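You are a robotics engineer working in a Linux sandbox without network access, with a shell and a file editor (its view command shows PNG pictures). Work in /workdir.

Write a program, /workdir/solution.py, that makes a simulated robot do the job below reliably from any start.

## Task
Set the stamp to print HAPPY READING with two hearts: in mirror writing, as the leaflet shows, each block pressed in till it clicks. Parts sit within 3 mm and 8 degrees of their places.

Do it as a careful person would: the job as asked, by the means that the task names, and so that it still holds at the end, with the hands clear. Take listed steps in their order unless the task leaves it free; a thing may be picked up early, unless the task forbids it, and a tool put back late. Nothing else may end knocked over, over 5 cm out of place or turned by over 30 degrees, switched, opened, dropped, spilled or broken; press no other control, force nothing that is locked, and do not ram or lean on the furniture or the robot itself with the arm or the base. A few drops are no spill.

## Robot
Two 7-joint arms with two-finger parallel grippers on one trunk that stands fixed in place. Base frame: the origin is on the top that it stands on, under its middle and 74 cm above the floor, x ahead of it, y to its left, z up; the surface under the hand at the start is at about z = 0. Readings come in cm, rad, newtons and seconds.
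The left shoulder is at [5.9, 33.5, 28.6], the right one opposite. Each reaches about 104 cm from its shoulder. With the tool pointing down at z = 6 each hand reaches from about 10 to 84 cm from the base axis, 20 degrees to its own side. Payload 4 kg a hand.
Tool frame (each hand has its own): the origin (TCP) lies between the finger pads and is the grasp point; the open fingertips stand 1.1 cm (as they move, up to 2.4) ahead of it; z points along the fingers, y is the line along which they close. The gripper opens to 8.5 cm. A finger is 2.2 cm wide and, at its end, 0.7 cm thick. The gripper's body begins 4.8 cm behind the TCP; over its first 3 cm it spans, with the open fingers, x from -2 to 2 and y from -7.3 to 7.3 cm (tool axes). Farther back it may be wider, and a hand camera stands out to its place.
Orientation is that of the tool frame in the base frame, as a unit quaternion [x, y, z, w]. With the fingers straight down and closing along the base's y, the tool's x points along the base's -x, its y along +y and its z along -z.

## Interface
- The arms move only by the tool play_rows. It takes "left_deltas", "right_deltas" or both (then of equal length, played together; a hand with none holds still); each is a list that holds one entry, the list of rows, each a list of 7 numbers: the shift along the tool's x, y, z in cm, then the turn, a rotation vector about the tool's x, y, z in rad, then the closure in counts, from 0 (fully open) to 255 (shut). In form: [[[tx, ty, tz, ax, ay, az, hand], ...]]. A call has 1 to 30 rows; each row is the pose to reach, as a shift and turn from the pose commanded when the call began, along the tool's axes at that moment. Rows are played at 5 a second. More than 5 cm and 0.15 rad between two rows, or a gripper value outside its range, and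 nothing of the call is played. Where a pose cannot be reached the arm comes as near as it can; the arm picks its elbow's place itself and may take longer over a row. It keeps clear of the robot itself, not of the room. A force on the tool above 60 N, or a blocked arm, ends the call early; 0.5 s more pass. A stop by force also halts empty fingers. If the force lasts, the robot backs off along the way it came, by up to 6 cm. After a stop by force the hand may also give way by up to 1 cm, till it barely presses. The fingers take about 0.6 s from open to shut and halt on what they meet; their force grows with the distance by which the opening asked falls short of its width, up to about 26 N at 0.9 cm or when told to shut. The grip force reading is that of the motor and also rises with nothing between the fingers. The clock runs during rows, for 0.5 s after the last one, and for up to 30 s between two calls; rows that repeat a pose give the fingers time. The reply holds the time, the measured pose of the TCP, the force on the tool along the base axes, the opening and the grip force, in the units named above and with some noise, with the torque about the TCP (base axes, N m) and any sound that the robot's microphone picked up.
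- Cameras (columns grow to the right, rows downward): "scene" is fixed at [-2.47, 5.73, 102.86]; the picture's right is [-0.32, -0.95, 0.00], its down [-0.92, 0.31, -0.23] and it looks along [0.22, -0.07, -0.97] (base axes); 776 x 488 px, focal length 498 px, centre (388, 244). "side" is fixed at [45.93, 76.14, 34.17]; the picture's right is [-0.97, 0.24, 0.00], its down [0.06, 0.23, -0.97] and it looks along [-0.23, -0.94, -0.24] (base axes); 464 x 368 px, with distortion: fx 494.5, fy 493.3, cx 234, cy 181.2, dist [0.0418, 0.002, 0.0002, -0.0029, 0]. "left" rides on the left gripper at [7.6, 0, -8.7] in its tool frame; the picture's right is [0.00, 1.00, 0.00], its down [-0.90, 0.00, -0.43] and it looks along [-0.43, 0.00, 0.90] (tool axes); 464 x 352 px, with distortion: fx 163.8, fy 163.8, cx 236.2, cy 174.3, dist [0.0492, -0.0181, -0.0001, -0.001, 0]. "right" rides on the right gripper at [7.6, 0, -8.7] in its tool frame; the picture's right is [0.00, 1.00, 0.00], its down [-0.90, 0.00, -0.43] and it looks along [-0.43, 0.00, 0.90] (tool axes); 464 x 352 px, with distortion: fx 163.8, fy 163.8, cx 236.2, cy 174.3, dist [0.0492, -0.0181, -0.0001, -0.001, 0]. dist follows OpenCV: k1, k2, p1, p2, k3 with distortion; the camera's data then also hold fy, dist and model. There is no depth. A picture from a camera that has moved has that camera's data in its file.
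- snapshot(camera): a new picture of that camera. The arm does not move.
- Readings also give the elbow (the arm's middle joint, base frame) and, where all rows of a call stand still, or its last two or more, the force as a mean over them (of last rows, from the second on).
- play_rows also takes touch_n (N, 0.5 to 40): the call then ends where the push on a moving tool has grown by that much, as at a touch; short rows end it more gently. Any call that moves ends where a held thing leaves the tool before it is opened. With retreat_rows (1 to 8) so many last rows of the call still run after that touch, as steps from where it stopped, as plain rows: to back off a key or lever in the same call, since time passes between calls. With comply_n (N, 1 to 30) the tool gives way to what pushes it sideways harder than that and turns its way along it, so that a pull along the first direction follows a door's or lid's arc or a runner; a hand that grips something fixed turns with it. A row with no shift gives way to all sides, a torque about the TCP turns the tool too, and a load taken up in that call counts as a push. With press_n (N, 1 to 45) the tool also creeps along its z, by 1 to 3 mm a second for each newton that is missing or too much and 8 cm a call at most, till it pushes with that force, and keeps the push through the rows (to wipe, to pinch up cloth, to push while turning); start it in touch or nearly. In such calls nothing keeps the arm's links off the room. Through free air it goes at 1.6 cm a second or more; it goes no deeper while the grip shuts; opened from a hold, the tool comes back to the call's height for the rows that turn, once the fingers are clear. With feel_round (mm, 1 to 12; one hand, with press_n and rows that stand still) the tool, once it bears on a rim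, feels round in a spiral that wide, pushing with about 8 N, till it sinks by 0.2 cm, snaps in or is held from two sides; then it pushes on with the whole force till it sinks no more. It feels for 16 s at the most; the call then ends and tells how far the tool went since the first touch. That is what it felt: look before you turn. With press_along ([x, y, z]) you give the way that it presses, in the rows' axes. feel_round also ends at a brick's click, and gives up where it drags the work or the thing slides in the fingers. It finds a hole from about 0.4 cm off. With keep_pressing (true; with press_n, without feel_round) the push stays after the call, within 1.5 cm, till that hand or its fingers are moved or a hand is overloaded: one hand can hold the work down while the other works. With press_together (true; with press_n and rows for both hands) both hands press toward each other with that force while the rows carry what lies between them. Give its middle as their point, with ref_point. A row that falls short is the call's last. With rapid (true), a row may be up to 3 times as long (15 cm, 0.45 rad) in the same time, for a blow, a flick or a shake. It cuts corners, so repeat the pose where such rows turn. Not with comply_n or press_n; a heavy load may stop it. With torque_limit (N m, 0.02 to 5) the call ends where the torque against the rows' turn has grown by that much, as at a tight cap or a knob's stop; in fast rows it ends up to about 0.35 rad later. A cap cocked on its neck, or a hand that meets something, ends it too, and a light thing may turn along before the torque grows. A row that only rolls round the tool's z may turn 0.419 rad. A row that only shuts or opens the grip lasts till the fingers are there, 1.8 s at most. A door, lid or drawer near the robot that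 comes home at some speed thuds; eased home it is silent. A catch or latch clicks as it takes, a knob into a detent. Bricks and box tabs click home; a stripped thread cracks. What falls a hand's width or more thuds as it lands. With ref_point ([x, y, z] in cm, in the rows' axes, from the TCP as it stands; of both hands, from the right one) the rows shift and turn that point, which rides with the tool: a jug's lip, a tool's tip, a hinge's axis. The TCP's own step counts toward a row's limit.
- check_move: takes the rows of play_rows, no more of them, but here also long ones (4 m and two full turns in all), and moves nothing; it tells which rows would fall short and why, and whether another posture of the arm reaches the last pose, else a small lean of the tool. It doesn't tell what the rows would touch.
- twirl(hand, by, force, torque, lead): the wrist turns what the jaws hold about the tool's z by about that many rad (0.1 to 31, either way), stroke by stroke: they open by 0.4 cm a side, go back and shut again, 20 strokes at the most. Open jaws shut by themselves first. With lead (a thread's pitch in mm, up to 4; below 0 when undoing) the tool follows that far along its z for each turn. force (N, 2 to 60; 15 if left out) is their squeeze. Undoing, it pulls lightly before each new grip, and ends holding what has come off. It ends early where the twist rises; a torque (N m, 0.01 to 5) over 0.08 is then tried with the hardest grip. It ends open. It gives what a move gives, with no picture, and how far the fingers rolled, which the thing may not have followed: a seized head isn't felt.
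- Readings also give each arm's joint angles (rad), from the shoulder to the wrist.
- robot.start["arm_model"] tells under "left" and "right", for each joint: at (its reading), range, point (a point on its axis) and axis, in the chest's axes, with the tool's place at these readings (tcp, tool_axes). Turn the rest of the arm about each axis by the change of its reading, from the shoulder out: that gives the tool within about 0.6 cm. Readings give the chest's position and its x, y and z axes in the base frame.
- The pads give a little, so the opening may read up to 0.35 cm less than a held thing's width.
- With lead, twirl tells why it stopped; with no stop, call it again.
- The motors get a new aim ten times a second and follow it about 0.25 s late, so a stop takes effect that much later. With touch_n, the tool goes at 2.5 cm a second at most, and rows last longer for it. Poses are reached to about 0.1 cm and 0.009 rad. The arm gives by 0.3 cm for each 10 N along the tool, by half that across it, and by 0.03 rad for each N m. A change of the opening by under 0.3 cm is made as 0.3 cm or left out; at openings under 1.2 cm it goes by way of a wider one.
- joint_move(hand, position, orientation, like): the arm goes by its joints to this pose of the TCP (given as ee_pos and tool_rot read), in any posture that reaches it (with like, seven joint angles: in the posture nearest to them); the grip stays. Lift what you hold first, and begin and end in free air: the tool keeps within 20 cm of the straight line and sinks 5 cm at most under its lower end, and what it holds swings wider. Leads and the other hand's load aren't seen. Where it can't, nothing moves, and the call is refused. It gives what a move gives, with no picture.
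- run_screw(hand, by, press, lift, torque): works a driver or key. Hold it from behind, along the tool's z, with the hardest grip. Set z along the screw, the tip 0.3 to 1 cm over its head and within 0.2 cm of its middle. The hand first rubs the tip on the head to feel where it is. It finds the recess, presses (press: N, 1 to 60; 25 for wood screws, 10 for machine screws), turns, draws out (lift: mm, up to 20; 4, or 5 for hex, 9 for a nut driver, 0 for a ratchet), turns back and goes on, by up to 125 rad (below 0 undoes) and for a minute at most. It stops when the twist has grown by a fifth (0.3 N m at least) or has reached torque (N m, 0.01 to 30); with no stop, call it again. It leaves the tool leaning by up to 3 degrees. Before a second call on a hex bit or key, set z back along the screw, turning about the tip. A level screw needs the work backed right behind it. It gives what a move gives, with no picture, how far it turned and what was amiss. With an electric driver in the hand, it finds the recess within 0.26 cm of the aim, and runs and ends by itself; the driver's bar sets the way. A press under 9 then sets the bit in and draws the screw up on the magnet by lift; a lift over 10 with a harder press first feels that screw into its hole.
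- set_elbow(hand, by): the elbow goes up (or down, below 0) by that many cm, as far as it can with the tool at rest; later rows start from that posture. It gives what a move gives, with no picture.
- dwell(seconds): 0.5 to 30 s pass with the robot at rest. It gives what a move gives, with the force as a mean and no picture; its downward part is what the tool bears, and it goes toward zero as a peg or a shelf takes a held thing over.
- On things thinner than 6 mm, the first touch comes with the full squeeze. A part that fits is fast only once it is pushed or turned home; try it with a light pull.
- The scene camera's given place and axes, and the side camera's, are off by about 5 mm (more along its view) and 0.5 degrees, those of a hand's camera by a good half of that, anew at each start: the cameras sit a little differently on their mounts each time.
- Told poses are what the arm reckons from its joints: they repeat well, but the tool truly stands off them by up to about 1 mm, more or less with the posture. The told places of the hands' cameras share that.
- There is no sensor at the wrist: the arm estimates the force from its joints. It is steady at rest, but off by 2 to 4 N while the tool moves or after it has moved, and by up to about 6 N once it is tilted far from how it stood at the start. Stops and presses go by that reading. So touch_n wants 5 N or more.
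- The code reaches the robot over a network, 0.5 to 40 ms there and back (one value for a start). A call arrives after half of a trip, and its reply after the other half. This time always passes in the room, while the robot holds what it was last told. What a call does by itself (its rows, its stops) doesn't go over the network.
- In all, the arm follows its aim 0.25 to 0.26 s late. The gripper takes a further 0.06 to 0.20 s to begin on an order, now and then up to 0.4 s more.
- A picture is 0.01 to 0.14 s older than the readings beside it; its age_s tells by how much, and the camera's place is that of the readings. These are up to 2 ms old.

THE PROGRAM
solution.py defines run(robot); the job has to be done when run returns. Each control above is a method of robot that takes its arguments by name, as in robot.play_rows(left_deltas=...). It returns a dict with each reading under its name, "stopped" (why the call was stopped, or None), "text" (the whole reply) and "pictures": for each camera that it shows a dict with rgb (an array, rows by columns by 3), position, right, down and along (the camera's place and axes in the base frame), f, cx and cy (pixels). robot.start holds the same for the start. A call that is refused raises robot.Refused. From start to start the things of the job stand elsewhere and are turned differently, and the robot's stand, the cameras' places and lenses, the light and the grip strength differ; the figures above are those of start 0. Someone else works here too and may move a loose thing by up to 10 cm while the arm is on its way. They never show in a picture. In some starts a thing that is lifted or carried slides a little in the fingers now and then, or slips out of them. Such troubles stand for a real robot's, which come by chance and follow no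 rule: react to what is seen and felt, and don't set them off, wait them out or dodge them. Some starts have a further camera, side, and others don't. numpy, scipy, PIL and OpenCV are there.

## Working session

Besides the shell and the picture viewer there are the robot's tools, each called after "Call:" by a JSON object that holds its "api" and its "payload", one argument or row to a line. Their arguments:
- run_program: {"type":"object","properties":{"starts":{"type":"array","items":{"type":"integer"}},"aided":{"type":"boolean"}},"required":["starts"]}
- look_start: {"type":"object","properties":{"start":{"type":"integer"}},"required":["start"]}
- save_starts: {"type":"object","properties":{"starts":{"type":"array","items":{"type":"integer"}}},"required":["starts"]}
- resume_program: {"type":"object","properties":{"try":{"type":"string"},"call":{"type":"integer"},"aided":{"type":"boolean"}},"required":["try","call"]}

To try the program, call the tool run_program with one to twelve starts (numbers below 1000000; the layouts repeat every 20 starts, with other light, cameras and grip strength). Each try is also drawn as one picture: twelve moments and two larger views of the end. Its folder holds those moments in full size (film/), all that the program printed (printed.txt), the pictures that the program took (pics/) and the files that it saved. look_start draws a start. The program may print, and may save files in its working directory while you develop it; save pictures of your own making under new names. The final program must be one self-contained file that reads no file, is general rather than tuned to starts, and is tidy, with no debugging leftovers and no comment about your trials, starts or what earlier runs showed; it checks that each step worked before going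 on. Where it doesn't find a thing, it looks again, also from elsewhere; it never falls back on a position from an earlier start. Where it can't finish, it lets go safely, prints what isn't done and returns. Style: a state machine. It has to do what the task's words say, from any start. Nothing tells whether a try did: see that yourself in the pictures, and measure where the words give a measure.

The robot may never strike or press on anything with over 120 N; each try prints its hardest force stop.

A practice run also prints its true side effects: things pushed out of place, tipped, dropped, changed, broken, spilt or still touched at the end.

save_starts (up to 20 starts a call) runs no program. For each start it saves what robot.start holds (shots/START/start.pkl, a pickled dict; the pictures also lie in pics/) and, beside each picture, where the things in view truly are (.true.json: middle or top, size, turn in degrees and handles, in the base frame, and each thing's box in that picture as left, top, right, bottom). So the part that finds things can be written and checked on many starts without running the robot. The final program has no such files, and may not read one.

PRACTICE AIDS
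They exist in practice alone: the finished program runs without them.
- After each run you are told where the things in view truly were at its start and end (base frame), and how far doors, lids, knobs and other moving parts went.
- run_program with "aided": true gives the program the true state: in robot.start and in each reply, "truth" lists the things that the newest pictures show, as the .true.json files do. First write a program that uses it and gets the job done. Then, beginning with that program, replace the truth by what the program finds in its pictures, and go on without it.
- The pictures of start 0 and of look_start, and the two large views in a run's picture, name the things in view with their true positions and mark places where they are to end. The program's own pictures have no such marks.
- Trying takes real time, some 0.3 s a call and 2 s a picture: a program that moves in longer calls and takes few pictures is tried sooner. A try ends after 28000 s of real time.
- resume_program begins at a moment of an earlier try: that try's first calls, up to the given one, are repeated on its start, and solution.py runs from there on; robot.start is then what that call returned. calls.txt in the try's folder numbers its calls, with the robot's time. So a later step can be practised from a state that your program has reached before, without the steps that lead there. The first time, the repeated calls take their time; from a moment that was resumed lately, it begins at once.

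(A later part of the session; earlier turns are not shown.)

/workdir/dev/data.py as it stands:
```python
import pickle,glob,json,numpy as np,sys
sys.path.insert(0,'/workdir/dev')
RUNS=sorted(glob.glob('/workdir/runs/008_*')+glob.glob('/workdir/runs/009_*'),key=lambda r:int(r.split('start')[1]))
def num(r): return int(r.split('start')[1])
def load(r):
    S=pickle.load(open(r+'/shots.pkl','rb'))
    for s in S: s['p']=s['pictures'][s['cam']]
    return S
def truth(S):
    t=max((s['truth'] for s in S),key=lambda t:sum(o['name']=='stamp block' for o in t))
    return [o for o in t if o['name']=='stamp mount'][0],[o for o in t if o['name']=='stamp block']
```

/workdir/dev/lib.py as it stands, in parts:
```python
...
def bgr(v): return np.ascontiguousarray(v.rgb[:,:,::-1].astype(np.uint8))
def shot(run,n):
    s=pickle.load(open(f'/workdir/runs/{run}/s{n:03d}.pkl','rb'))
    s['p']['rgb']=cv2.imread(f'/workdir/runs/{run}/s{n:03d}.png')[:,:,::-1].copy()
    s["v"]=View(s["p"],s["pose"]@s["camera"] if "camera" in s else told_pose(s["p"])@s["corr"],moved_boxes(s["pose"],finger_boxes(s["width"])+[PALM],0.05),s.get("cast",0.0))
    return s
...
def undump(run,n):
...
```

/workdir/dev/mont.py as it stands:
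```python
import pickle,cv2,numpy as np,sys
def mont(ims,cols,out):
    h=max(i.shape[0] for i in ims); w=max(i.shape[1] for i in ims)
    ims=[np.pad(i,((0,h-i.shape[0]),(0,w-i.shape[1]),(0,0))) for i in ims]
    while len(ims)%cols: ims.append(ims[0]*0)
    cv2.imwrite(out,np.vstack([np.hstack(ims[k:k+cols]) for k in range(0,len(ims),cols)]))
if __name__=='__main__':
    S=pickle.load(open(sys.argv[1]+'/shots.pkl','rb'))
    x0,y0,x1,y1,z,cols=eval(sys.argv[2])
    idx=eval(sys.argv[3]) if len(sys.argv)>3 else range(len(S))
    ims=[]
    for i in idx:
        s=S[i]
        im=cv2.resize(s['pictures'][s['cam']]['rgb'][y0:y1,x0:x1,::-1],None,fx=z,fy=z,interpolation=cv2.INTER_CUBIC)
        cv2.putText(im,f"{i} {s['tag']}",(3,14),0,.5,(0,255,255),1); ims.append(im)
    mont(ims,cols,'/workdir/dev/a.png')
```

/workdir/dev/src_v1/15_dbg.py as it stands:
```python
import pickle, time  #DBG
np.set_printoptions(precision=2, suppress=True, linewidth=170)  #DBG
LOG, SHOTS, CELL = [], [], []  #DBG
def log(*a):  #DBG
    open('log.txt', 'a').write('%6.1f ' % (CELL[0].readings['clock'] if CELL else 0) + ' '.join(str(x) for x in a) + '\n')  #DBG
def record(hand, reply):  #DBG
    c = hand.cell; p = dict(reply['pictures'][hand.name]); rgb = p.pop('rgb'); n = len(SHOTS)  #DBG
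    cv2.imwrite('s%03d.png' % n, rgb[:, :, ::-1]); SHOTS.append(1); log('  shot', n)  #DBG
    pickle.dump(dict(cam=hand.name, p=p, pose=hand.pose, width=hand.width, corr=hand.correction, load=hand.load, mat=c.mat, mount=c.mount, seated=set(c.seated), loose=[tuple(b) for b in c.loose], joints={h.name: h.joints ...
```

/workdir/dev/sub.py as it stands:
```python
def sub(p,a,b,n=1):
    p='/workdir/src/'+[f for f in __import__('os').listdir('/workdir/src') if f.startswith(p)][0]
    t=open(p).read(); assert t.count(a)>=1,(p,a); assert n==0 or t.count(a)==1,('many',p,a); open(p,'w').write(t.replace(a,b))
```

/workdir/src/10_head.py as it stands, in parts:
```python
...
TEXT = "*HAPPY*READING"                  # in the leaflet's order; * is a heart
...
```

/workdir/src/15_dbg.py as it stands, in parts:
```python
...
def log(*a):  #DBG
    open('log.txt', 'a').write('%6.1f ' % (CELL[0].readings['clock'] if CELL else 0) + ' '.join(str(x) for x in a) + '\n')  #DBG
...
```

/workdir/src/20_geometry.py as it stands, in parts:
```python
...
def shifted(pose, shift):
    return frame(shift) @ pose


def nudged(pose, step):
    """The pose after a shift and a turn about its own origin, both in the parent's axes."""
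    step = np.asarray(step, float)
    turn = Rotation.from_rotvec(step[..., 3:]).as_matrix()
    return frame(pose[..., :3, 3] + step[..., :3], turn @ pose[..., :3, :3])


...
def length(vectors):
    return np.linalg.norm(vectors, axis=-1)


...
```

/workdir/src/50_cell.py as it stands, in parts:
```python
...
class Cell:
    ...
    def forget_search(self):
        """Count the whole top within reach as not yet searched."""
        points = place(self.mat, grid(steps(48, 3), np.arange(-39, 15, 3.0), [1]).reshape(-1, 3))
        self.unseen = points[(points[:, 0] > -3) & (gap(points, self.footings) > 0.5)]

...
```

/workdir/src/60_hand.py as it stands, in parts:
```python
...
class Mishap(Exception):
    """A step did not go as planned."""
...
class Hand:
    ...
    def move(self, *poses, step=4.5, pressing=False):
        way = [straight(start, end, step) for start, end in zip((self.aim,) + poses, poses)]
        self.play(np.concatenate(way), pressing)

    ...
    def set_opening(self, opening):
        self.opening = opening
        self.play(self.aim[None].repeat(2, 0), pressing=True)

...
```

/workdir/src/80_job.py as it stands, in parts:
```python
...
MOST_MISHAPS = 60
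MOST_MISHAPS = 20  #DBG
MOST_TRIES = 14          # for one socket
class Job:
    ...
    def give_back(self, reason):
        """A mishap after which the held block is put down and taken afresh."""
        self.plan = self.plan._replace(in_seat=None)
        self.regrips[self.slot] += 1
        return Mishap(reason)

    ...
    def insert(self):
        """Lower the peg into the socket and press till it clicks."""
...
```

```bash
cd /workdir && python3 - <<'E'
import pickle, json, glob
for k in range(20):
    f=glob.glob(f'shots/{k}/pics/*scene*.true.json')+glob.glob(f'shots/{k}/*scene*.true.json')
    d=json.load(open(f[0]))
    it=d if isinstance(d,list) else d.get('things',d)
    for t in it:
        if 'mount' in t.get('name',''): print(k,{a:b for a,b in t.items() if a!='box'})
E
for r in runs/015_start*; do echo == $r; grep -n -B4 -A3 "MISHAP" $r/log.txt | cut -c1-170 | head -70; done
```

```text
0 {'name': 'stamp mount', 'centre': [29.5, -5.5, 2.1], 'size': [18.4, 10.4, 2.6], 'yaw': -90.0, 'tilt': 0, 'foot_top_z': [0.8, 3.4]}
1 {'name': 'stamp mount', 'centre': [29.5, -15.5, 2.1], 'size': [18.4, 10.4, 2.6], 'yaw': -90.0, 'tilt': 0, 'foot_top_z': [0.8, 3.4]}
2 {'name': 'stamp mount', 'centre': [34.4, -9.5, 2.1], 'size': [18.4, 10.4, 2.6], 'yaw': -169.0, 'tilt': 0, 'foot_top_z': [0.8, 3.4]}
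3 {'name': 'stamp mount', 'centre': [29.5, 4.5, 2.1], 'size': [18.4, 10.4, 2.6], 'yaw': -90.0, 'tilt': 0, 'foot_top_z': [0.8, 3.4]}
4 {'name': 'stamp mount', 'centre': [34.3, -19.3, 2.1], 'size': [18.4, 10.4, 2.6], 'yaw': 158.0, 'tilt': 0, 'foot_top_z': [0.8, 3.4]}
5 {'name': 'stamp mount', 'centre': [24.5, -0.5, 2.1], 'size': [18.4, 10.4, 2.6], 'yaw': -90.0, 'tilt': 0, 'foot_top_z': [0.8, 3.4]}
6 {'name': 'stamp mount', 'centre': [28.0, -14.7, 2.1], 'size': [18.4, 10.4, 2.6], 'yaw': -90.0, 'tilt': 0, 'foot_top_z': [0.8, 3.4]}
7 {'name': 'stamp mount', 'centre': [31.3, -16.2, 2.1], 'size': [18.4, 10.4, 2.6], 'yaw': -54.0, 'tilt': 0, 'foot_top_z': [0.8, 3.4]}
8 {'name': 'stamp mount', 'centre': [37.9, 1.5, 2.1], 'size': [18.4, 10.4, 2.6], 'yaw': 150.0, 'tilt': 0, 'foot_top_z': [0.8, 3.4]}
9 {'name': 'stamp mount', 'centre': [29.5, 4.5, 2.1], 'size': [18.4, 10.4, 2.6], 'yaw': -90.0, 'tilt': 0, 'foot_top_z': [0.8, 3.4]}
10 {'name': 'stamp mount', 'centre': [36.0, -5.0, 2.1], 'size': [18.4, 10.4, 2.6], 'yaw': -75.0, 'tilt': 0, 'foot_top_z': [0.8, 3.4]}
11 {'name': 'stamp mount', 'centre': [29.5, -5.5, 2.1], 'size': [18.4, 10.4, 2.6], 'yaw': -90.0, 'tilt': 0, 'foot_top_z': [0.8, 3.4]}
12 {'name': 'stamp mount', 'centre': [29.5, -5.5, 2.1], 'size': [18.4, 10.4, 2.6], 'yaw': -90.0, 'tilt': 0, 'foot_top_z': [0.8, 3.4]}
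13 {'name': 'stamp mount', 'centre': [24.5, -10.5, 2.1], 'size': [18.4, 10.4, 2.6], 'yaw': -90.0, 'tilt': 0, 'foot_top_z': [0.8, 3.4]}
14 {'name': 'stamp mount', 'centre': [36.4, -11.8, 2.1], 'size': [18.4, 10.4, 2.6], 'yaw': 1.0, 'tilt': 0, 'foot_top_z': [0.8, 3.4]}
15 {'name': 'stamp mount', 'centre': [28.1, -0.5, 2.1], 'size': [18.4, 10.4, 2.6], 'yaw': -113.0, 'tilt': 0, 'foot_top_z': [0.8, 3.4]}
16 {'name': 'stamp mount', 'centre': [24.5, -5.5, 2.1], 'size': [18.4, 10.4, 2.6], 'yaw': -90.0, 'tilt': 0, 'foot_top_z': [0.8, 3.4]}
17 {'name': 'stamp mount', 'centre': [38.2, -16.4, 2.1], 'size': [18.4, 10.4, 2.6], 'yaw': -89.0, 'tilt': 0, 'foot_top_z': [0.8, 3.4]}
18 {'name': 'stamp mount', 'centre': [31.7, -18.0, 2.1], 'size': [18.4, 10.4, 2.6], 'yaw': -88.0, 'tilt': 0, 'foot_top_z': [0.8, 3.4]}
19 {'name': 'stamp mount', 'centre': [29.5, 4.5, 2.1], 'size': [18.4, 10.4, 2.6], 'yaw': -90.0, 'tilt': 0, 'foot_top_z': [0.8, 3.4]}
== runs/015_start1
336- 401.6   shot 63
337- 401.6   seat 7 0.98 [-0.   -0.01 -0.  ]
338- 401.6 choose right 7
339- 401.6 inspect right 8
340: 413.9 MISHAP the left hand did not arrive: it fell short
341- 413.9   dump 1
342- 413.9 recover left 8
343- 413.9 choose left 8
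--
352- 421.2 grasp left 8
353- 425.8   width 2.31 off [ 0.   -0.03  0.06 -0.   -0.    0.  ]
354- 426.5 carry left 8
355- 427.1   >> stopped in row 1 (left hand): the held thing left the tool; the commanded pose is now the measured one
356: 427.1 MISHAP the left hand did not arrive: stopped in row 1 (left hand): the held thing left the tool; the commanded pose is now the measured one
357- 427.1   dump 2
358- 427.1 recover left 8
359- 427.8 choose left 8
--
372- 440.5 grasp left 8
373- 445.0   width 2.28 off [ 0.03 -0.03  0.03  0.   -0.   -0.  ]
374- 445.7 carry left 8
375- 446.6   >> stopped in row 2 (left hand): the held thing left the tool; the commanded pose is now the measured one
376: 446.6 MISHAP the left hand did not arrive: stopped in row 2 (left hand): the held thing left the tool; the commanded pose is now the measured one
377- 446.6   dump 3
378- 446.6 recover left 8
379- 446.6 choose left 8
== runs/015_start2
196- 233.2 grasp left 5
197- 237.6   width 2.31 off [ 0.06 -0.1  -0.05  0.    0.   -0.  ]
198- 238.3 carry left 5
199- 241.7   >> stopped in row 14 (left hand): the held thing left the tool; the commanded pose is now the measured one
200: 241.7 MISHAP the left hand did not arrive: stopped in row 14 (left hand): the held thing left the tool; the commanded pose is now the measured one
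201- 241.7   dump 1
202- 241.7 recover left 5
203- 241.7 choose left 5
--
242- 319.4   shot 46
243- 330.5   shot 47
244- 334.4   shot 48
245- 334.4   body 0.57 tilt 89 [39.86  8.5   1.8 ]
246: 334.4 MISHAP what looked like a block is none
247- 334.4   dump 2
248- 334.4 recover left 5
249- 334.4 choose left 5
--
264- 361.7 approach left 5
265- 369.6   shot 54
266- 369.6   body 0.52 tilt 90 [39.82  8.95  1.85]
267- 369.6   near 0.52 [ 0.    0.52  0.38  0.41  0.   -0.  ] z 1.85
268: 369.6 MISHAP the block does not lie as it did
269- 369.6   dump 3
270- 369.6 recover left 5
271- 369.6 choose left 5
272- 369.6 inspect left 5
273- 374.2   shot 55
274- 378.6   shot 56
275- 378.6   MOUNT LOST
276: 378.6 MISHAP the mount is not where it was
277- 378.6   dump 4
278- 378.6 recover left 5
279- 378.6 choose left 5
--
296- 408.8   width 2.80 off [ 0.03 -0.08 -0.   -0.   -0.    0.  ]
297- 409.5 carry left 5
298- 409.5 put_down left 5
299- 410.9   >> stopped in row 4 (left hand): the held thing left the tool; the commanded pose is now the measured one
300: 410.9 MISHAP the left hand did not arrive: stopped in row 4 (left hand): the held thing left the tool; the commanded pose is now the measured one
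301- 410.9   dump 5
302- 410.9 recover left 5
303- 410.9 choose left 5
--
348- 497.0   plan left cost 2.4 set angle 0 open 4.2
349- 497.0 approach left 5
350- 502.2   shot 74
351- 502.2   near 0.74 [ 0.09 -0.01 -0.8   0.    0.    0.  ] z 1.25
352: 502.2 MISHAP the block does not lie as it did
353- 502.2   dump 6
354- 502.2 recover left 5
355- 502.2 choose left 5
== runs/015_start4
253- 302.9   block None 0.89 [ 9.36 16.01  1.15]
254- 302.9 decide right 6
255- 302.9   plan right cost 16.1 stage angle -30 open 4.0
256- 302.9 approach right 6
257: 302.9 MISHAP the right hand has no free way
258- 302.9   dump 1
259- 302.9 recover right 6
260- 302.9 choose right 6
--
266- 322.6   block None 0.88 [ 9.36 16.01  1.15]
267- 322.6 decide right 6
268- 322.6   plan right cost 17.1 stage angle -45 open 4.0
269- 322.6 approach right 6
270: 322.6 MISHAP the right hand has no free way
271- 322.6   dump 2
272- 322.6 recover right 6
273- 322.6 choose right 6
== runs/015_start5
== runs/015_start6
169- 235.6 inspect left 4
170- 237.2   shot 35
171- 240.8   shot 36
172- 240.8   MOUNT LOST
173: 240.8 MISHAP the mount is not where it was
174- 240.8   dump 1
175- 240.8 recover left 4
176- 240.8 choose left 4
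```

View /workdir/runs/015_start4/film.png

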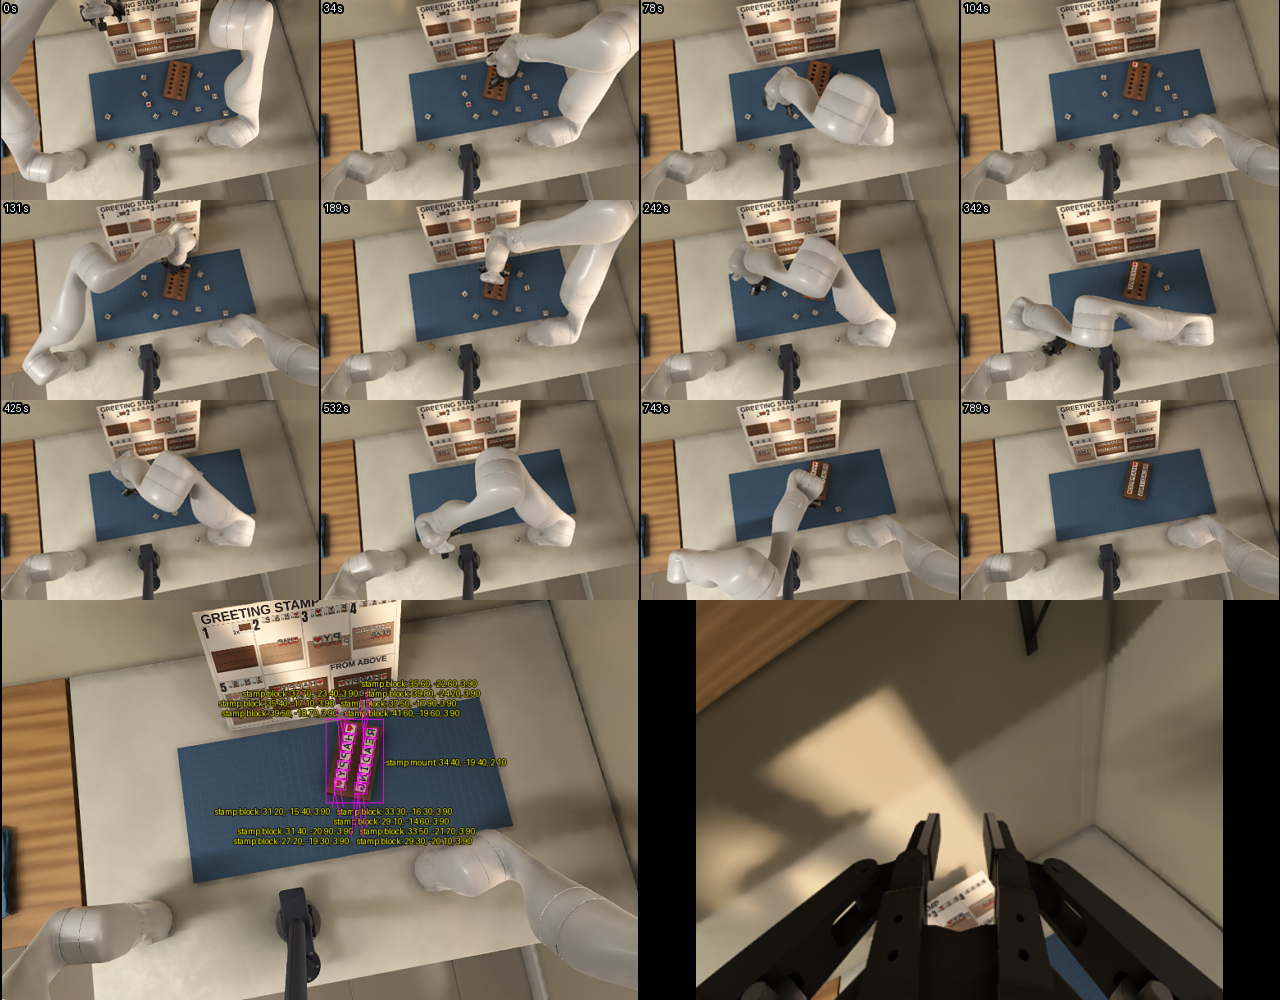

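```bash
cd /workdir && cat dev/lib.py && ls runs/015_start4 | head -20 && ls runs/015_start4/film && sed -n 340,400p runs/015_start1/log.txt | cut -c1-170
```

```text
import glob,sys,time
sys.path.insert(0,'/workdir/dev')
for _p in sorted(glob.glob('/workdir/src/*.py')): exec(compile(open(_p).read(),_p,'exec'))
from data import *
from mont import mont
np.set_printoptions(precision=3,suppress=True,linewidth=170)
def mkview(s,corr=np.eye(4)):
    return View(s["p"],told_pose(s["p"])@corr,moved_boxes(s['pose'],finger_boxes(s["width"])+HOUSINGS[2:3],0.05) if 'pose' in s else ())
def tpose(o,z=None): return level(o['centre'][0],o['centre'][1],o['centre'][2] if z is None else z,np.radians(o['yaw']))
def bgr(v): return np.ascontiguousarray(v.rgb[:,:,::-1].astype(np.uint8))
def shot(run,n):
    s=pickle.load(open(f'/workdir/runs/{run}/s{n:03d}.pkl','rb'))
    s['p']['rgb']=cv2.imread(f'/workdir/runs/{run}/s{n:03d}.png')[:,:,::-1].copy()
    s["v"]=View(s["p"],s["pose"]@s["camera"] if "camera" in s else told_pose(s["p"])@s["corr"],moved_boxes(s["pose"],finger_boxes(s["width"])+[PALM],0.05),s.get("cast",0.0))
    return s
def zoom(v,pt,half=30,z=10,pts=(),col=(0,255,0)):
    c=v.pixels(np.array(pt)[None])[0].round().astype(int); im=bgr(v)
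    im=np.pad(im,((half,half),(half,half),(0,0)))[c[1]:c[1]+2*half,c[0]:c[0]+2*half]
    im=cv2.resize(im,None,fx=z,fy=z,interpolation=cv2.INTER_CUBIC)
    for P in pts:
        for p in v.pixels(P): cv2.circle(im,tuple(((p-c+half+.5)*z-.5).round().astype(int)),1,col,-1)
    return im
def show_marks(v,marks,pose,z=2):
    im=cv2.resize(bgr(v),None,fx=z,fy=z,interpolation=cv2.INTER_CUBIC); im=(255*(im/255.)**.7).astype(np.uint8)
    for p,e,f in zip(marks.pixels,mark_misses(v,marks,pose),marks.weights>0): cv2.circle(im,tuple(((p+.5)*z-.5).round().astype(int)),1,(255,0,255) if not f else (0,255,0) if abs(e)<.7 else (0,0,255),-1)
    return im
class FakeRobot:
    class Refused(Exception): pass
    def __init__(s,start): s.start=start
def mkjob(layout):
    return Job(FakeRobot(pickle.load(open(f'/workdir/shots/{layout%20}/start.pkl','rb'))))
def undump(run,n):
    d=pickle.load(open(f'/workdir/runs/{run}/d{n:02d}.pkl','rb'))
    st=dict(d['start']); st['pictures']=pickle.load(open('/workdir/shots/0/start.pkl','rb'))['pictures']
    j=Job(FakeRobot(st)); vars(j.cell).update(d['cell']); j.cell.loose=[Reading(*b) for b in j.cell.loose]
    H={h.name:h for h in j.hands}
    for k,h in H.items(): vars(h).update(d['hands'][k])
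    j.hand=H[d['hand']]; j.slot=d['slot']
    if d['block']: j.block=next((b for b in j.cell.loose if np.allclose(b.pose,d['block'][2])),Reading(*d['block']))
    if d['plan']: p=d['plan']; j.plan=Plan(0,H[p[0]],Grip(*p[1]),*p[2:])
    print(d['why']); return j
log=lambda *a:print(*a)
def setarm(h,joints):
    pose=h.arm.forward(np.array(joints)[None])[0][0]
    h.cell.readings.update({h.name+'_joint angles':joints,h.name+'_ee_pos':pose[:3,3],h.name+'_tool_rot':Rotation.from_matrix(pose[:3,:3]).as_quat()}); h.aim=pose
def from_shot(run,n):
    s=shot(run,n); j=mkjob(int(run.split('start')[1])); c=j.cell
    c.mat,c.mount,c.seated,c.loose=s['mat'],s['mount'],s['seated'],[Reading(*b) for b in s['loose']]
    for h in j.hands:
        setarm(h,s['joints'][h.name])
        if h.name==s['cam']: j.hand=h
    return j,s
def show_sil(sil,pose,point,z=6):
    facing = Rotation.align_vectors([sil.eye - point], [Z])[0].as_matrix()
    ij=np.round((sil.points-point)@facing[:,:2]/0.13).astype(int)+23
    im=np.full((47,47,3),60,np.uint8); im[ij[:,0],ij[:,1]]=np.c_[0*sil.wood,sil.wood*255,sil.expected(pose)*255]
    return cv2.resize(im,None,fx=z,fy=z,interpolation=cv2.INTER_NEAREST)
calls.txt
d01.pkl
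d02.pkl
film
film.png
log.txt
pics
printed.txt
s000.pkl
s000.png
s001.pkl
s001.png
s002.pkl
s002.png
s003.pkl
s003.png
s004.pkl
s004.png
s005.pkl
s005.png
00_0s.png
01_34s.png
02_78s.png
03_104s.png
04_131s.png
05_189s.png
06_242s.png
07_342s.png
08_425s.png
09_532s.png
10_743s.png
11_789s.png
 413.9 MISHAP the left hand did not arrive: it fell short
 413.9   dump 1
 413.9 recover left 8
 413.9 choose left 8
 413.9 inspect left 8
 415.9   shot 64
 415.9   block E 0.98 [  9.17 -16.37   1.25]
 415.9 decide left 8
 415.9   plan left cost 2.6 set angle 0 open 4.2
 415.9 approach left 8
 421.2   shot 65
 421.2   near 0.95 [ 0.03 -0.   -0.    0.    0.    0.  ] z 1.25
 421.2 grasp left 8
 425.8   width 2.31 off [ 0.   -0.03  0.06 -0.   -0.    0.  ]
 426.5 carry left 8
 427.1   >> stopped in row 1 (left hand): the held thing left the tool; the commanded pose is now the measured one
 427.1 MISHAP the left hand did not arrive: stopped in row 1 (left hand): the held thing left the tool; the commanded pose is now the measured one
 427.1   dump 2
 427.1 recover left 8
 427.8 choose left 8
 427.8 search left 8
 429.9   shot 66
 429.9   search [ 10.  -15.5   1.8] 6 GINADE
 429.9 choose left 8
 429.9 inspect left 8
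 435.9   shot 67
 435.9   block E 0.95 [  9.24 -16.4    1.25]
 435.9 decide left 8
 435.9   plan left cost 3.1 set angle 0 open 4.2
 435.9 approach left 8
 440.5   shot 68
 440.5   near 0.94 [ 0.01 -0.01  0.    0.    0.    0.  ] z 1.25
 440.5 grasp left 8
 445.0   width 2.28 off [ 0.03 -0.03  0.03  0.   -0.   -0.  ]
 445.7 carry left 8
 446.6   >> stopped in row 2 (left hand): the held thing left the tool; the commanded pose is now the measured one
 446.6 MISHAP the left hand did not arrive: stopped in row 2 (left hand): the held thing left the tool; the commanded pose is now the measured one
 446.6   dump 3
 446.6 recover left 8
 446.6 choose left 8
 446.6 search left 8
 448.8   shot 69
 448.8   search [ 10.  -15.5   1.8] 6 GINADE
 448.8 choose left 8
 448.8 inspect left 8
 453.1   shot 70
 453.1   block E 0.96 [  9.23 -16.38   1.25]
 453.1 decide left 8
 453.1   plan left cost 6.8 set angle 0 open 4.2
 453.1 approach left 8
 455.8   shot 71
 455.8   near 0.95 [0.03 0.   0.   0.   0.   0.01] z 1.25
 455.8 grasp left 8
 460.3   width 2.28 off [ 0.02 -0.02 -0.   -0.    0.   -0.  ]
 461.0 carry left 8
 470.5 align left 8
 470.5   shot 72
 470.5   mount [-0.07  0.02 -0.04  0.   -0.    0.  ] False
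 470.5   held 0.92 [-0.43  0.16 -0.  ] mm width 2.28
 472.7   shot 73
 472.7   mount [-0.02 -0.01  0.02 -0.   -0.   -0.  ] False
```

```bash
cd /workdir && cat > /tmp/a.py <<'E'
exec(open('/workdir/dev/lib.py').read())
for n in (1,2,3):
    j=undump('015_start1',n); h=j.hand
    print(j.cell.readings['text'])
    print('aim',h.aim[:3,3],'goal',h.goal[:3,3], j.plan and j.plan.grip)
ims=[bgr(shot('015_start1',n)['v']) for n in (65,66,67,68,69,71)]
mont(ims,3,'dev/a.png')
E
python3 /tmp/a.py; grep -n "" runs/015_start1/calls.txt | awk -F'[ :]+' '1' | sed -n 275,300p | cut -c1-200
```

```text
inspect: the left hand did not arrive: it fell short
clock: 413.9
left_ee_pos: [16.64, -16.49, 7.56]
left_tool_rot: [-0.001, 1.0, 0.0, 0.003]
left_ft_force: [-0.3, -0.9, 1.5]
left_mean force: [-0.2, -1.03, 1.14]
left_ft_torque: [-0.01, -0.12, -0.01]
left_width: 8.51
left_finger_force: 0.0
left_joint angles: [1.084, 0.78, -0.459, 1.597, 0.429, 0.866, 1.429]
left_elbow: [20.3, 7.3, 58.7]
right_ee_pos: [40.9, -39.96, 72.49]
right_tool_rot: [0.788, 0.202, 0.524, 0.253]
right_ft_force: [2.9, 0.4, -2.4]
right_mean force: [2.93, 0.3, -2.41]
right_ft_torque: [0.03, -0.19, -0.01]
right_width: 3.07
right_finger_force: 0.3
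right_joint angles: [-0.288, -0.499, -0.017, 1.499, -0.093, 0.904, 0.775]
right_elbow: [-13.5, -27.79, 65.5]
left joints allow a turn about the tool's z of: [2.094, -4.887]
chest position: [-0.01, 0.01, 28.58]
chest axes: [[1.0, 0.0, 0.0], [0.0, 1.0, 0.0], [0.0, 0.0, 1.0]]
aim [ 16.64 -16.49   7.56] goal [ 16.138 -16.418   7.55 ] Grip(tool=array([[-1.   ,  0.   ,  0.   ,  0.   ],
       [ 0.   ,  1.   ,  0.   ,  0.   ],
       [ 0.   ,  0.   , -1.   ,  2.349],
       [ 0.   ,  0.   ,  0.   ,  1.   ]]), axis=array([0., 1., 0.]), width=np.float64(2.3), opening=np.float64(4.199999999999999), angle=0, cost=np.float64(1.3227513227513226))
carry: the left hand did not arrive: stopped in row 1 (left hand): the held thing left the tool; the commanded pose is now the measured one
clock: 427.1
left_ee_pos: [9.01, -16.3, 6.97]
left_tool_rot: [0.971, -0.239, -0.001, 0.001]
left_ft_force: [-0.7, -0.9, 0.4]
left_ft_torque: [0.06, -0.22, 0.05]
left_width: 0.0
left_finger_force: 30.5
left_joint angles: [1.667, 0.716, 0.255, 1.669, -0.239, 0.785, -0.82]
left_elbow: [3.92, 5.31, 60.18]
right_ee_pos: [40.9, -39.96, 72.49]
right_tool_rot: [0.788, 0.202, 0.524, 0.253]
right_ft_force: [3.0, 0.2, -2.4]
right_ft_torque: [0.04, -0.18, -0.01]
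right_width: 3.07
right_finger_force: 0.1
right_joint angles: [-0.288, -0.499, -0.017, 1.499, -0.093, 0.904, 0.775]
right_elbow: [-13.5, -27.79, 65.5]
left joints allow a turn about the tool's z of: [4.887, -1.571]
chest position: [-0.01, 0.01, 28.58]
chest axes: [[1.0, 0.0, 0.0], [0.0, 1.0, 0.0], [0.0, 0.0, 1.0]]
stopped in row 1 (left hand): the held thing left the tool; the commanded pose is now the measured one
aim [  9.01 -16.3    6.97] goal [ 27.126 -19.748   9.611] Grip(tool=array([[ 1.   , -0.   ,  0.   , -0.25 ],
       [-0.   , -1.   ,  0.   ,  0.   ],
       [ 0.   ,  0.   , -1.   ,  2.349],
       [ 0.   ,  0.   ,  0.   ,  1.   ]]), axis=array([0., 1., 0.]), width=np.float64(2.3), opening=np.float64(4.199999999999999), angle=0, cost=np.float64(1.6119883040935672))
carry: the left hand did not arrive: stopped in row 2 (left hand): the held thing left the tool; the commanded pose is now the measured one
clock: 446.6
left_ee_pos: [9.02, -16.25, 9.31]
left_tool_rot: [0.233, 0.972, -0.001, 0.0]
left_ft_force: [-0.3, -1.4, 0.9]
left_ft_torque: [0.27, -0.08, 0.02]
left_width: 0.0
left_finger_force: 30.2
left_joint angles: [1.168, 0.752, -0.557, 1.628, 0.478, 0.899, 1.707]
left_elbow: [17.81, 7.11, 59.59]
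right_ee_pos: [40.9, -39.97, 72.49]
right_tool_rot: [0.788, 0.202, 0.524, 0.253]
right_ft_force: [2.9, 0.2, -2.5]
right_ft_torque: [0.04, -0.2, 0.0]
right_width: 3.07
right_finger_force: 0.2
right_joint angles: [-0.288, -0.499, -0.017, 1.499, -0.093, 0.902, 0.775]
right_elbow: [-13.5, -27.79, 65.5]
left joints allow a turn about the tool's z of: [1.745, -4.712]
chest position: [-0.01, 0.01, 28.58]
chest axes: [[1.0, 0.0, 0.0], [0.0, 1.0, 0.0], [0.0, 0.0, 1.0]]
stopped in row 2 (left hand): the held thing left the tool; the commanded pose is now the measured one
aim [  9.02 -16.25   9.31] goal [ 27.126 -19.719   9.641] Grip(tool=array([[-1.   ,  0.   ,  0.   , -0.25 ],
       [ 0.   ,  1.   ,  0.   ,  0.   ],
       [ 0.   ,  0.   , -1.   ,  2.349],
       [ 0.   ,  0.   ,  0.   ,  1.   ]]), axis=array([0., 1., 0.]), width=np.float64(2.3), opening=np.float64(4.199999999999999), angle=0, cost=np.float64(1.6119883040935672))
275:275 401.6 s play_rows
276:276 401.6 s snapshot
277:277 407.7 s play_rows
278:278 413.9 s play_rows
279:279 415.9 s play_rows
280:280 415.9 s snapshot
281:281 421.2 s play_rows
282:282 421.2 s snapshot
283:283 422.0 s check_move
284:284 424.5 s play_rows
285:285 425.8 s play_rows
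286:286 426.5 s play_rows
287:287 427.1 s play_rows
288:288 427.8 s play_rows
289:289 429.9 s play_rows
290:290 429.9 s snapshot
291:291 435.9 s play_rows
292:292 435.9 s snapshot
293:293 440.5 s play_rows
294:294 440.5 s snapshot
295:295 441.2 s check_move
296:296 443.7 s play_rows
297:297 445.0 s play_rows
298:298 445.7 s play_rows
299:299 446.6 s play_rows
300:300 448.8 s play_rows
```

View /workdir/dev/a.png

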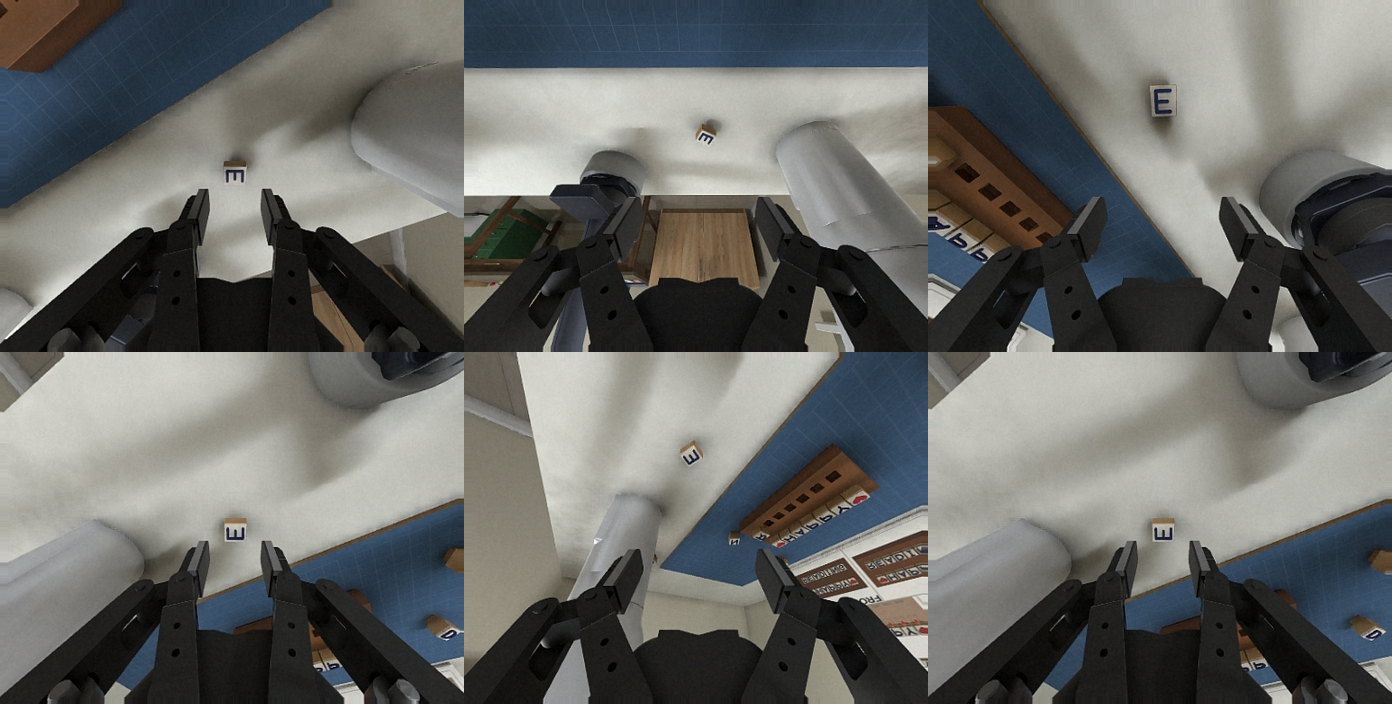

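```bash
cd /workdir && sed -n 188,372p runs/015_start2/log.txt | grep -v "^ *[0-9.]* choose\|dump" | cut -c1-150
```

```text
 226.8 inspect left 5
 230.4   shot 34
 230.4   block Y 0.99 [40.27 15.82  2.05]
 230.4 decide left 5
 230.4   plan left cost 2.4 set angle 0 open 4.2
 230.4 approach left 5
 233.2   shot 35
 233.2   near 0.94 [-0.02  0.02  0.    0.    0.   -0.  ] z 2.05
 233.2 grasp left 5
 237.6   width 2.31 off [ 0.06 -0.1  -0.05  0.    0.   -0.  ]
 238.3 carry left 5
 241.7   >> stopped in row 14 (left hand): the held thing left the tool; the commanded pose is now the measured one
 241.7 MISHAP the left hand did not arrive: stopped in row 14 (left hand): the held thing left the tool; the commanded pose is now the measured one
 241.7 recover left 5
 241.7 inspect left 5
 245.0   shot 36
 249.4   shot 37
 253.3   shot 38
 253.3   body 0.80 tilt 180 [ 12.83 -10.04   1.25]
 253.3   block None 0.80 [ 12.83 -10.04   1.25]
 253.3 decide left 5
 253.3   plan left cost 28.8 stage angle 150 open 4.2
 253.3 approach left 5
 261.6   shot 39
 261.6   body 0.82 tilt 180 [ 12.87 -10.     1.25]
 261.6   near 0.82 [0. 0. 0. 0. 0. 0.] z 1.25
 261.6 grasp left 5
 267.0   width 2.31 off [ 0.01  0.03  0.03 -0.    0.   -0.  ]
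 267.7 carry left 5
 267.7 put_down left 5
 276.7   shot 40
 280.1   put [ 26.   -17.5    1.85] short 0.07 push 1.4
 282.1 inspect left 5
 285.6   shot 41
 288.2   shot 42
 292.1   shot 43
 292.1   body 0.93 tilt 90 [ 26.25 -17.61   1.85]
 292.1   block None 0.93 [ 26.25 -17.61   1.85]
 292.1 decide left 5
 292.1   plan left cost 15.3 stage angle 45 open 4.2
 292.1 approach left 5
 298.5   shot 44
 298.5   body 0.88 tilt 90 [ 26.26 -17.61   1.85]
 298.5   near 0.85 [ 0.  0.  0. -0.  0.  0.] z 1.85
 298.5 grasp left 5
 304.4   width 2.31 off [-0.02  0.1  -0.01  0.    0.    0.  ]
 305.2 carry left 5
 305.2 put_down left 5
 309.9   shot 45
 313.7   >> stopped in row 10 (left hand): the force on the tool changed by as much as was asked; the commanded pose now lies on the row's line, as fa
 313.7   put [40.   12.5   2.05] short 0.47 push 0.4
 315.9 inspect left 5
 319.4   shot 46
 330.5   shot 47
 334.4   shot 48
 334.4   body 0.57 tilt 89 [39.86  8.5   1.8 ]
 334.4 MISHAP what looked like a block is none
 334.4 recover left 5
 334.4 inspect left 5
 342.7   shot 49
 342.7 inspect left 5
 349.6   shot 50
 349.6 inspect left 5
 353.4   shot 51
 357.7   shot 52
 361.7   shot 53
 361.7   body 0.93 tilt 90 [39.89  8.31  1.85]
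 361.7   block None 0.93 [39.89  8.31  1.85]
 361.7 decide left 5
 361.7   plan left cost 25.4 stage angle 0 open 4.8
 361.7 approach left 5
 369.6   shot 54
 369.6   body 0.52 tilt 90 [39.82  8.95  1.85]
 369.6   near 0.52 [ 0.    0.52  0.38  0.41  0.   -0.  ] z 1.85
 369.6 MISHAP the block does not lie as it did
 369.6 recover left 5
 369.6 inspect left 5
 374.2   shot 55
 378.6   shot 56
 378.6   MOUNT LOST
 378.6 MISHAP the mount is not where it was
 378.6 recover left 5
 378.6 find_mount left 5
 382.9   shot 57
 382.9 inspect left 5
 386.4   shot 58
 390.6   shot 59
 394.6   shot 60
 394.6   body 0.92 tilt 90 [39.89  8.33  1.85]
 394.6   block None 0.92 [39.89  8.33  1.85]
 394.6 decide left 5
 394.6   plan left cost 25.8 stage angle 0 open 4.8
 394.6 approach left 5
 403.8   shot 61
 403.8   body 0.92 tilt 90 [39.9   8.36  1.85]
 403.8   near 0.92 [ 0.  0.  0. -0.  0.  0.] z 1.85
 403.8 grasp left 5
 408.8   width 2.80 off [ 0.03 -0.08 -0.   -0.   -0.    0.  ]
 409.5 carry left 5
 409.5 put_down left 5
 410.9   >> stopped in row 4 (left hand): the held thing left the tool; the commanded pose is now the measured one
 410.9 MISHAP the left hand did not arrive: stopped in row 4 (left hand): the held thing left the tool; the commanded pose is now the measured one
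 410.9 recover left 5
 410.9 inspect left 5
 412.4   shot 62
 416.1   shot 63
 420.0   shot 64
 420.0   body 0.90 tilt 90 [39.01 10.81  1.85]
 420.0   block None 0.90 [39.01 10.81  1.85]
 420.0 decide left 5
 420.0   plan left cost 16.2 stage angle -45 open 4.2
 420.0 approach left 5
 429.4   shot 65
 429.4   body 0.91 tilt 90 [39.02 10.83  1.85]
 429.4   near 0.91 [ 0.  0.  0.  0.  0. -0.] z 1.85
 429.4 grasp left 5
 434.9   width 2.31 off [0.04 0.01 0.01 0.   0.   0.  ]
 435.7 carry left 5
 435.7 put_down left 5
 440.2   shot 66
 442.9   put [ 34.   -15.5    2.05] short 0.11 push 3.6
 444.8 inspect left 5
 449.4   shot 67
 449.4   block G 0.97 [ 33.96 -15.58   2.05]
 449.4 inspect left 5
 452.3   shot 68
 456.7   shot 69
 460.8   shot 70
 460.8   body 0.90 tilt 90 [38.7   4.33  1.85]
 460.8   block None 0.90 [38.7   4.33  1.85]
 460.8 decide left 5
 460.8   plan left cost 16.7 stage angle -45 open 4.2
 460.8 approach left 5
 471.6   shot 71
 471.6   body 0.91 tilt 90 [38.7   4.35  1.85]
 471.6   near 0.91 [ 0.  0.  0.  0.  0. -0.] z 1.85
 471.6 grasp left 5
 477.3   width 2.31 off [ 0.01  0.   -0.01 -0.   -0.    0.  ]
 478.0 carry left 5
 478.0 put_down left 5
 484.0   shot 72
 486.5   put [40.   12.5   2.05] short 0.04 push 2.4
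 488.3 inspect left 5
 497.0   shot 73
 497.0   block Y 0.97 [39.9  12.35  2.05]
 497.0 decide left 5
 497.0   plan left cost 2.4 set angle 0 open 4.2
 497.0 approach left 5
 502.2   shot 74
 502.2   near 0.74 [ 0.09 -0.01 -0.8   0.    0.    0.  ] z 1.25
 502.2 MISHAP the block does not lie as it did
 502.2 recover left 5
 502.2 inspect left 5
 513.4   shot 75
 513.4   block Y 0.97 [39.93 12.48  2.05]
 513.4 decide right 5
 513.4   plan right cost 1.9 set angle 0 open 4.2
 513.4 approach right 5
 516.3   shot 76
 516.3   near 0.94 [ 0.   -0.02  0.    0.    0.   -0.  ] z 2.05
 516.3 grasp right 5
 520.7   width 2.27 off [ 0.02  0.08 -0.03  0.    0.    0.  ]
 521.4 carry right 5
 524.2 align right 5
 524.2   shot 77
 524.2   mount [ 0.1  -0.07 -0.07  0.    0.    0.  ] False
 524.2   held 0.84 [-0.51 -0.14  0.  ] mm width 2.27
 526.6   shot 78
 526.6   mount [ 0.01 -0.01 -0.02 -0.   -0.    0.  ] False
```

```bash
cd /workdir && cat > /tmp/a.py <<'E'
exec(open('/workdir/dev/lib.py').read())
ims=[]
for n in (46,47,48,49,50,51,52,53,54,55,56,57):
    s=shot('015_start2',n); im=bgr(s['v']); cv2.putText(im,str(n),(5,20),0,0.7,(0,255,255),2); ims.append(im)
    print(n,[(t['centre'],t.get('yaw'),t.get('tilt')) for t in s['truth'] if 'mount' in t['name'] or length(np.array(t['centre'])[:2]-[39.8,8.5])<6])
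mont(ims,4,'dev/a.png')
E
python3 /tmp/a.py
```

```text
46 [([27.2, -2.4, 2.1], -167.0, 0), ([39.8, 8.4, 2.0], -52.0, 90), ([39.0, 10.8, 1.9], 81.0, 90)]
47 [([27.2, -2.4, 2.1], -167.0, 0), ([39.8, 8.4, 2.0], -52.0, 90), ([39.0, 10.8, 1.9], 81.0, 90)]
48 [([27.2, -2.4, 2.1], -167.0, 0), ([39.8, 8.4, 2.0], -52.0, 90), ([39.0, 10.8, 1.9], 81.0, 90)]
49 [([27.2, -2.4, 2.1], -167.0, 0), ([39.8, 8.4, 2.0], -52.0, 90), ([39.0, 10.8, 1.9], 81.0, 90)]
50 [([27.2, -2.4, 2.1], -167.0, 0), ([39.8, 8.4, 2.0], -52.0, 90), ([39.0, 10.8, 1.9], 81.0, 90)]
51 [([27.2, -2.4, 2.1], -167.0, 0), ([39.8, 8.4, 2.0], -52.0, 90), ([39.0, 10.8, 1.9], 81.0, 90)]
52 [([27.2, -2.4, 2.1], -167.0, 0), ([39.8, 8.4, 2.0], -52.0, 90), ([39.0, 10.8, 1.9], 81.0, 90)]
53 [([27.2, -2.4, 2.1], -167.0, 0), ([39.8, 8.4, 2.0], -52.0, 90), ([39.0, 10.8, 1.9], 81.0, 90)]
54 [([27.2, -2.4, 2.1], -167.0, 0), ([39.8, 8.4, 2.0], -52.0, 90), ([39.0, 10.8, 1.9], 81.0, 90)]
55 [([27.2, -2.4, 2.1], -167.0, 0), ([39.8, 8.4, 2.0], -52.0, 90), ([39.0, 10.8, 1.9], 81.0, 90)]
56 [([27.2, -2.4, 2.1], -167.0, 0), ([39.8, 8.4, 2.0], -52.0, 90), ([39.0, 10.8, 1.9], 81.0, 90)]
57 [([27.2, -2.4, 2.1], -167.0, 0), ([39.8, 8.4, 2.0], -52.0, 90), ([39.0, 10.8, 1.9], 81.0, 90)]
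```

View /workdir/dev/a.png

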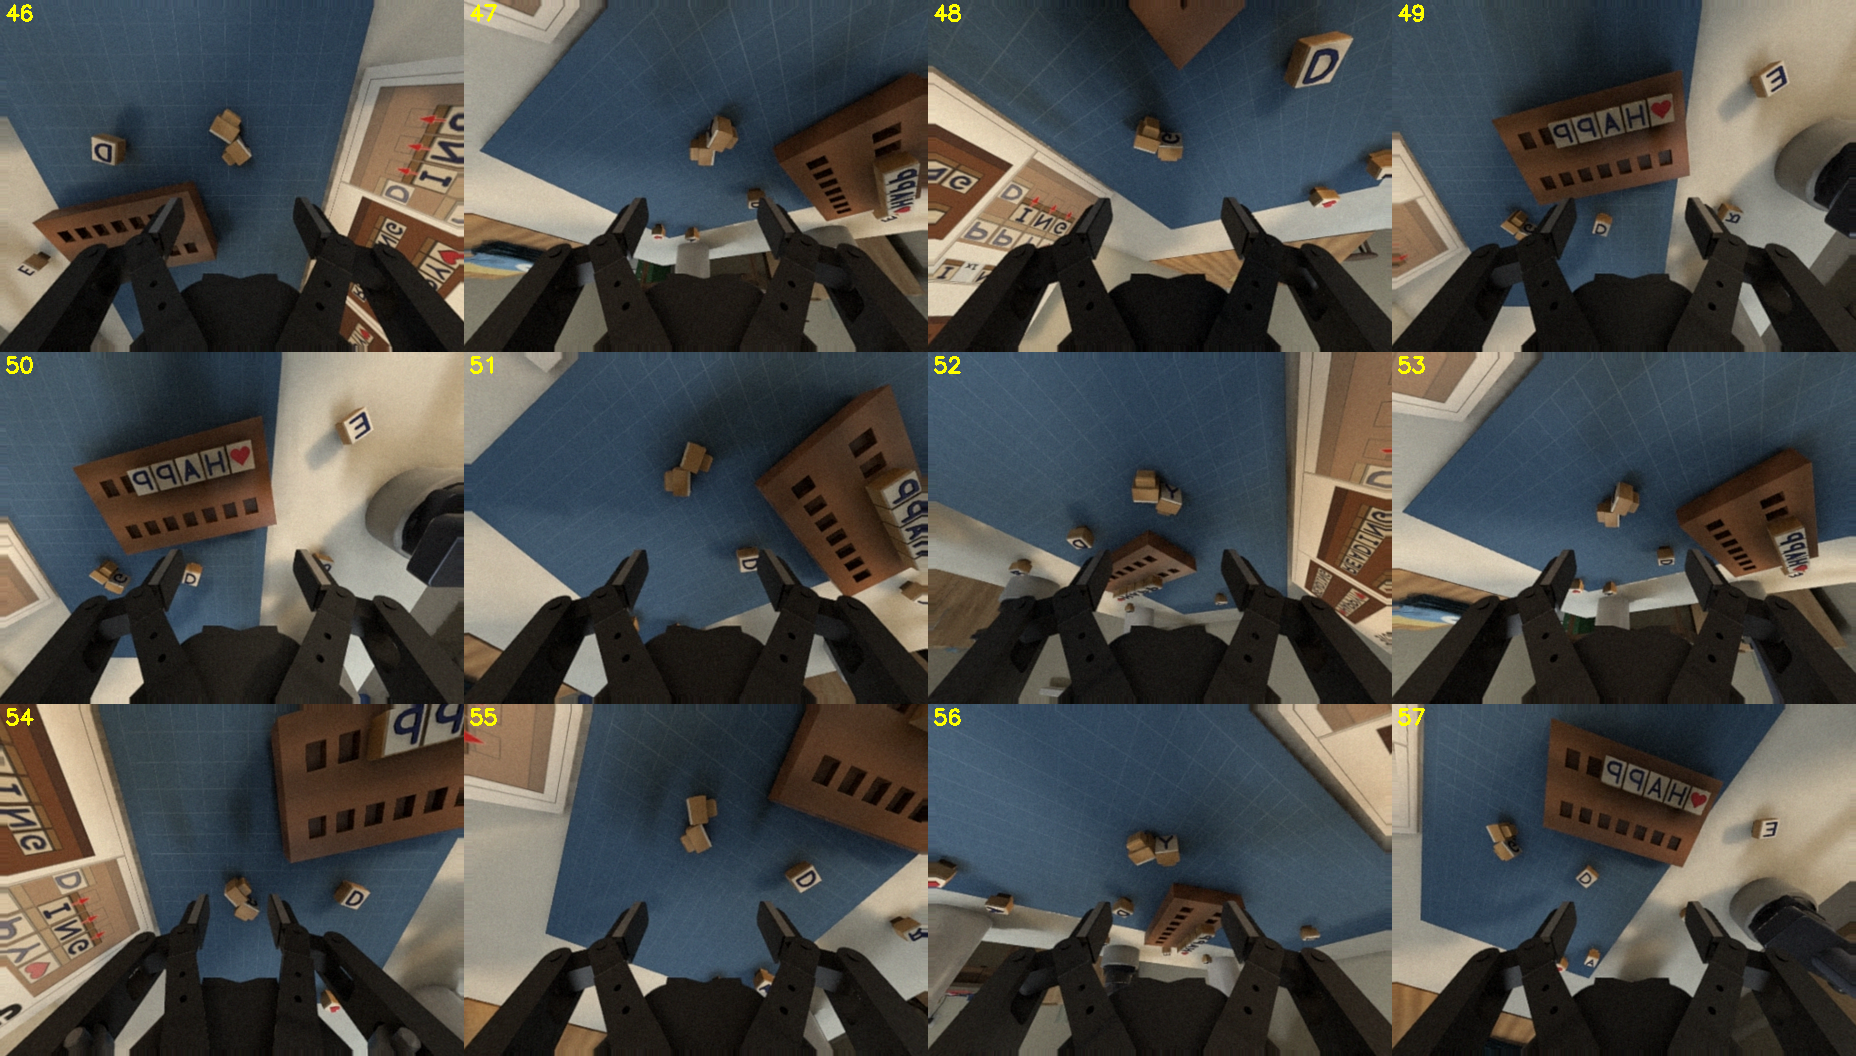

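```bash
cd /workdir && cat > /tmp/e.py <<'E'
import sys; sys.path.insert(0,'/workdir/dev')
from sub import sub
sub('80','''        self.searches, self.tries, self.regrips = Counter(), Counter(), Counter()     # by socket
''','''        self.searches, self.tries, self.regrips = Counter(), Counter(), Counter()     # by socket
        self.searches_due = 8            # to be made before all else, while any block is missing
''')
sub('80','''        if not len(cell.unseen) or (self.searches[self.slot] == 0 and self.search_eyes):
            cell.forget_search()
        self.searches[self.slot] += 1
''','''        if not len(cell.unseen) or (self.searches[self.slot] == 0 and self.search_eyes):
            cell.forget_search()
        self.searches[self.slot] += 1
        self.searches_due -= 1
''')
sub('80','''        if len(cell.loose) + len(cell.seated) < len(TEXT) and len(self.search_eyes) < 8 and not self.tries:
            return self.search
''','''        if len(cell.loose) + len(cell.seated) < len(TEXT) and self.searches_due > 0:
            return self.search
        self.searches_due = 0
''')
sub('80','''            self.searches[self.slot] = 0
            hand.load = None
''','''            self.searches[self.slot], self.searches_due = 0, 4
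            hand.load = None
''')
sub('80','''            raise self.give_back(str(mishap)) from None
        return self.align
''','''            raise self.give_back(str(mishap)) from None
        chaos(self)  #DBG
        return self.align
''')
E
python3 /tmp/e.py
cat >> src/15_dbg.py <<'E'
CHAOS, DICE = 0.45, []  #DBG
def chaos(job):  #DBG
    if not DICE: DICE.append(np.random.default_rng(int(1000 * abs(job.robot.start['pictures']['scene']['position'][0]))))  #DBG
    r, h = DICE[0], job.hand  #DBG
    if 'truth' not in job.robot.start or r.random() > CHAOS or job.tries[job.slot] > 3: return  #DBG
    step = np.r_[r.normal(0, [0, 0.5, 1.5, 2.5][r.integers(4)], 2), r.uniform(0, 2), r.normal(0, [0, 0.2, 0.4][r.integers(3)], 3)]  #DBG
    step[2] += 2 * length(step[3:5])  #DBG
    h.move(nudged(h.aim, step)); h.set_opening(4.0); h.move(shifted(h.aim, 3 * Z)); h.set_opening(0.0); log('  CHAOS', step)  #DBG
    raise Mishap('chaos')  #DBG
E
sed -i 's/^MOST_MISHAPS = 20  #DBG/MOST_MISHAPS = 30  #DBG/' src/80_job.py; python3 dev/build.py
```

```text
(no output)
```

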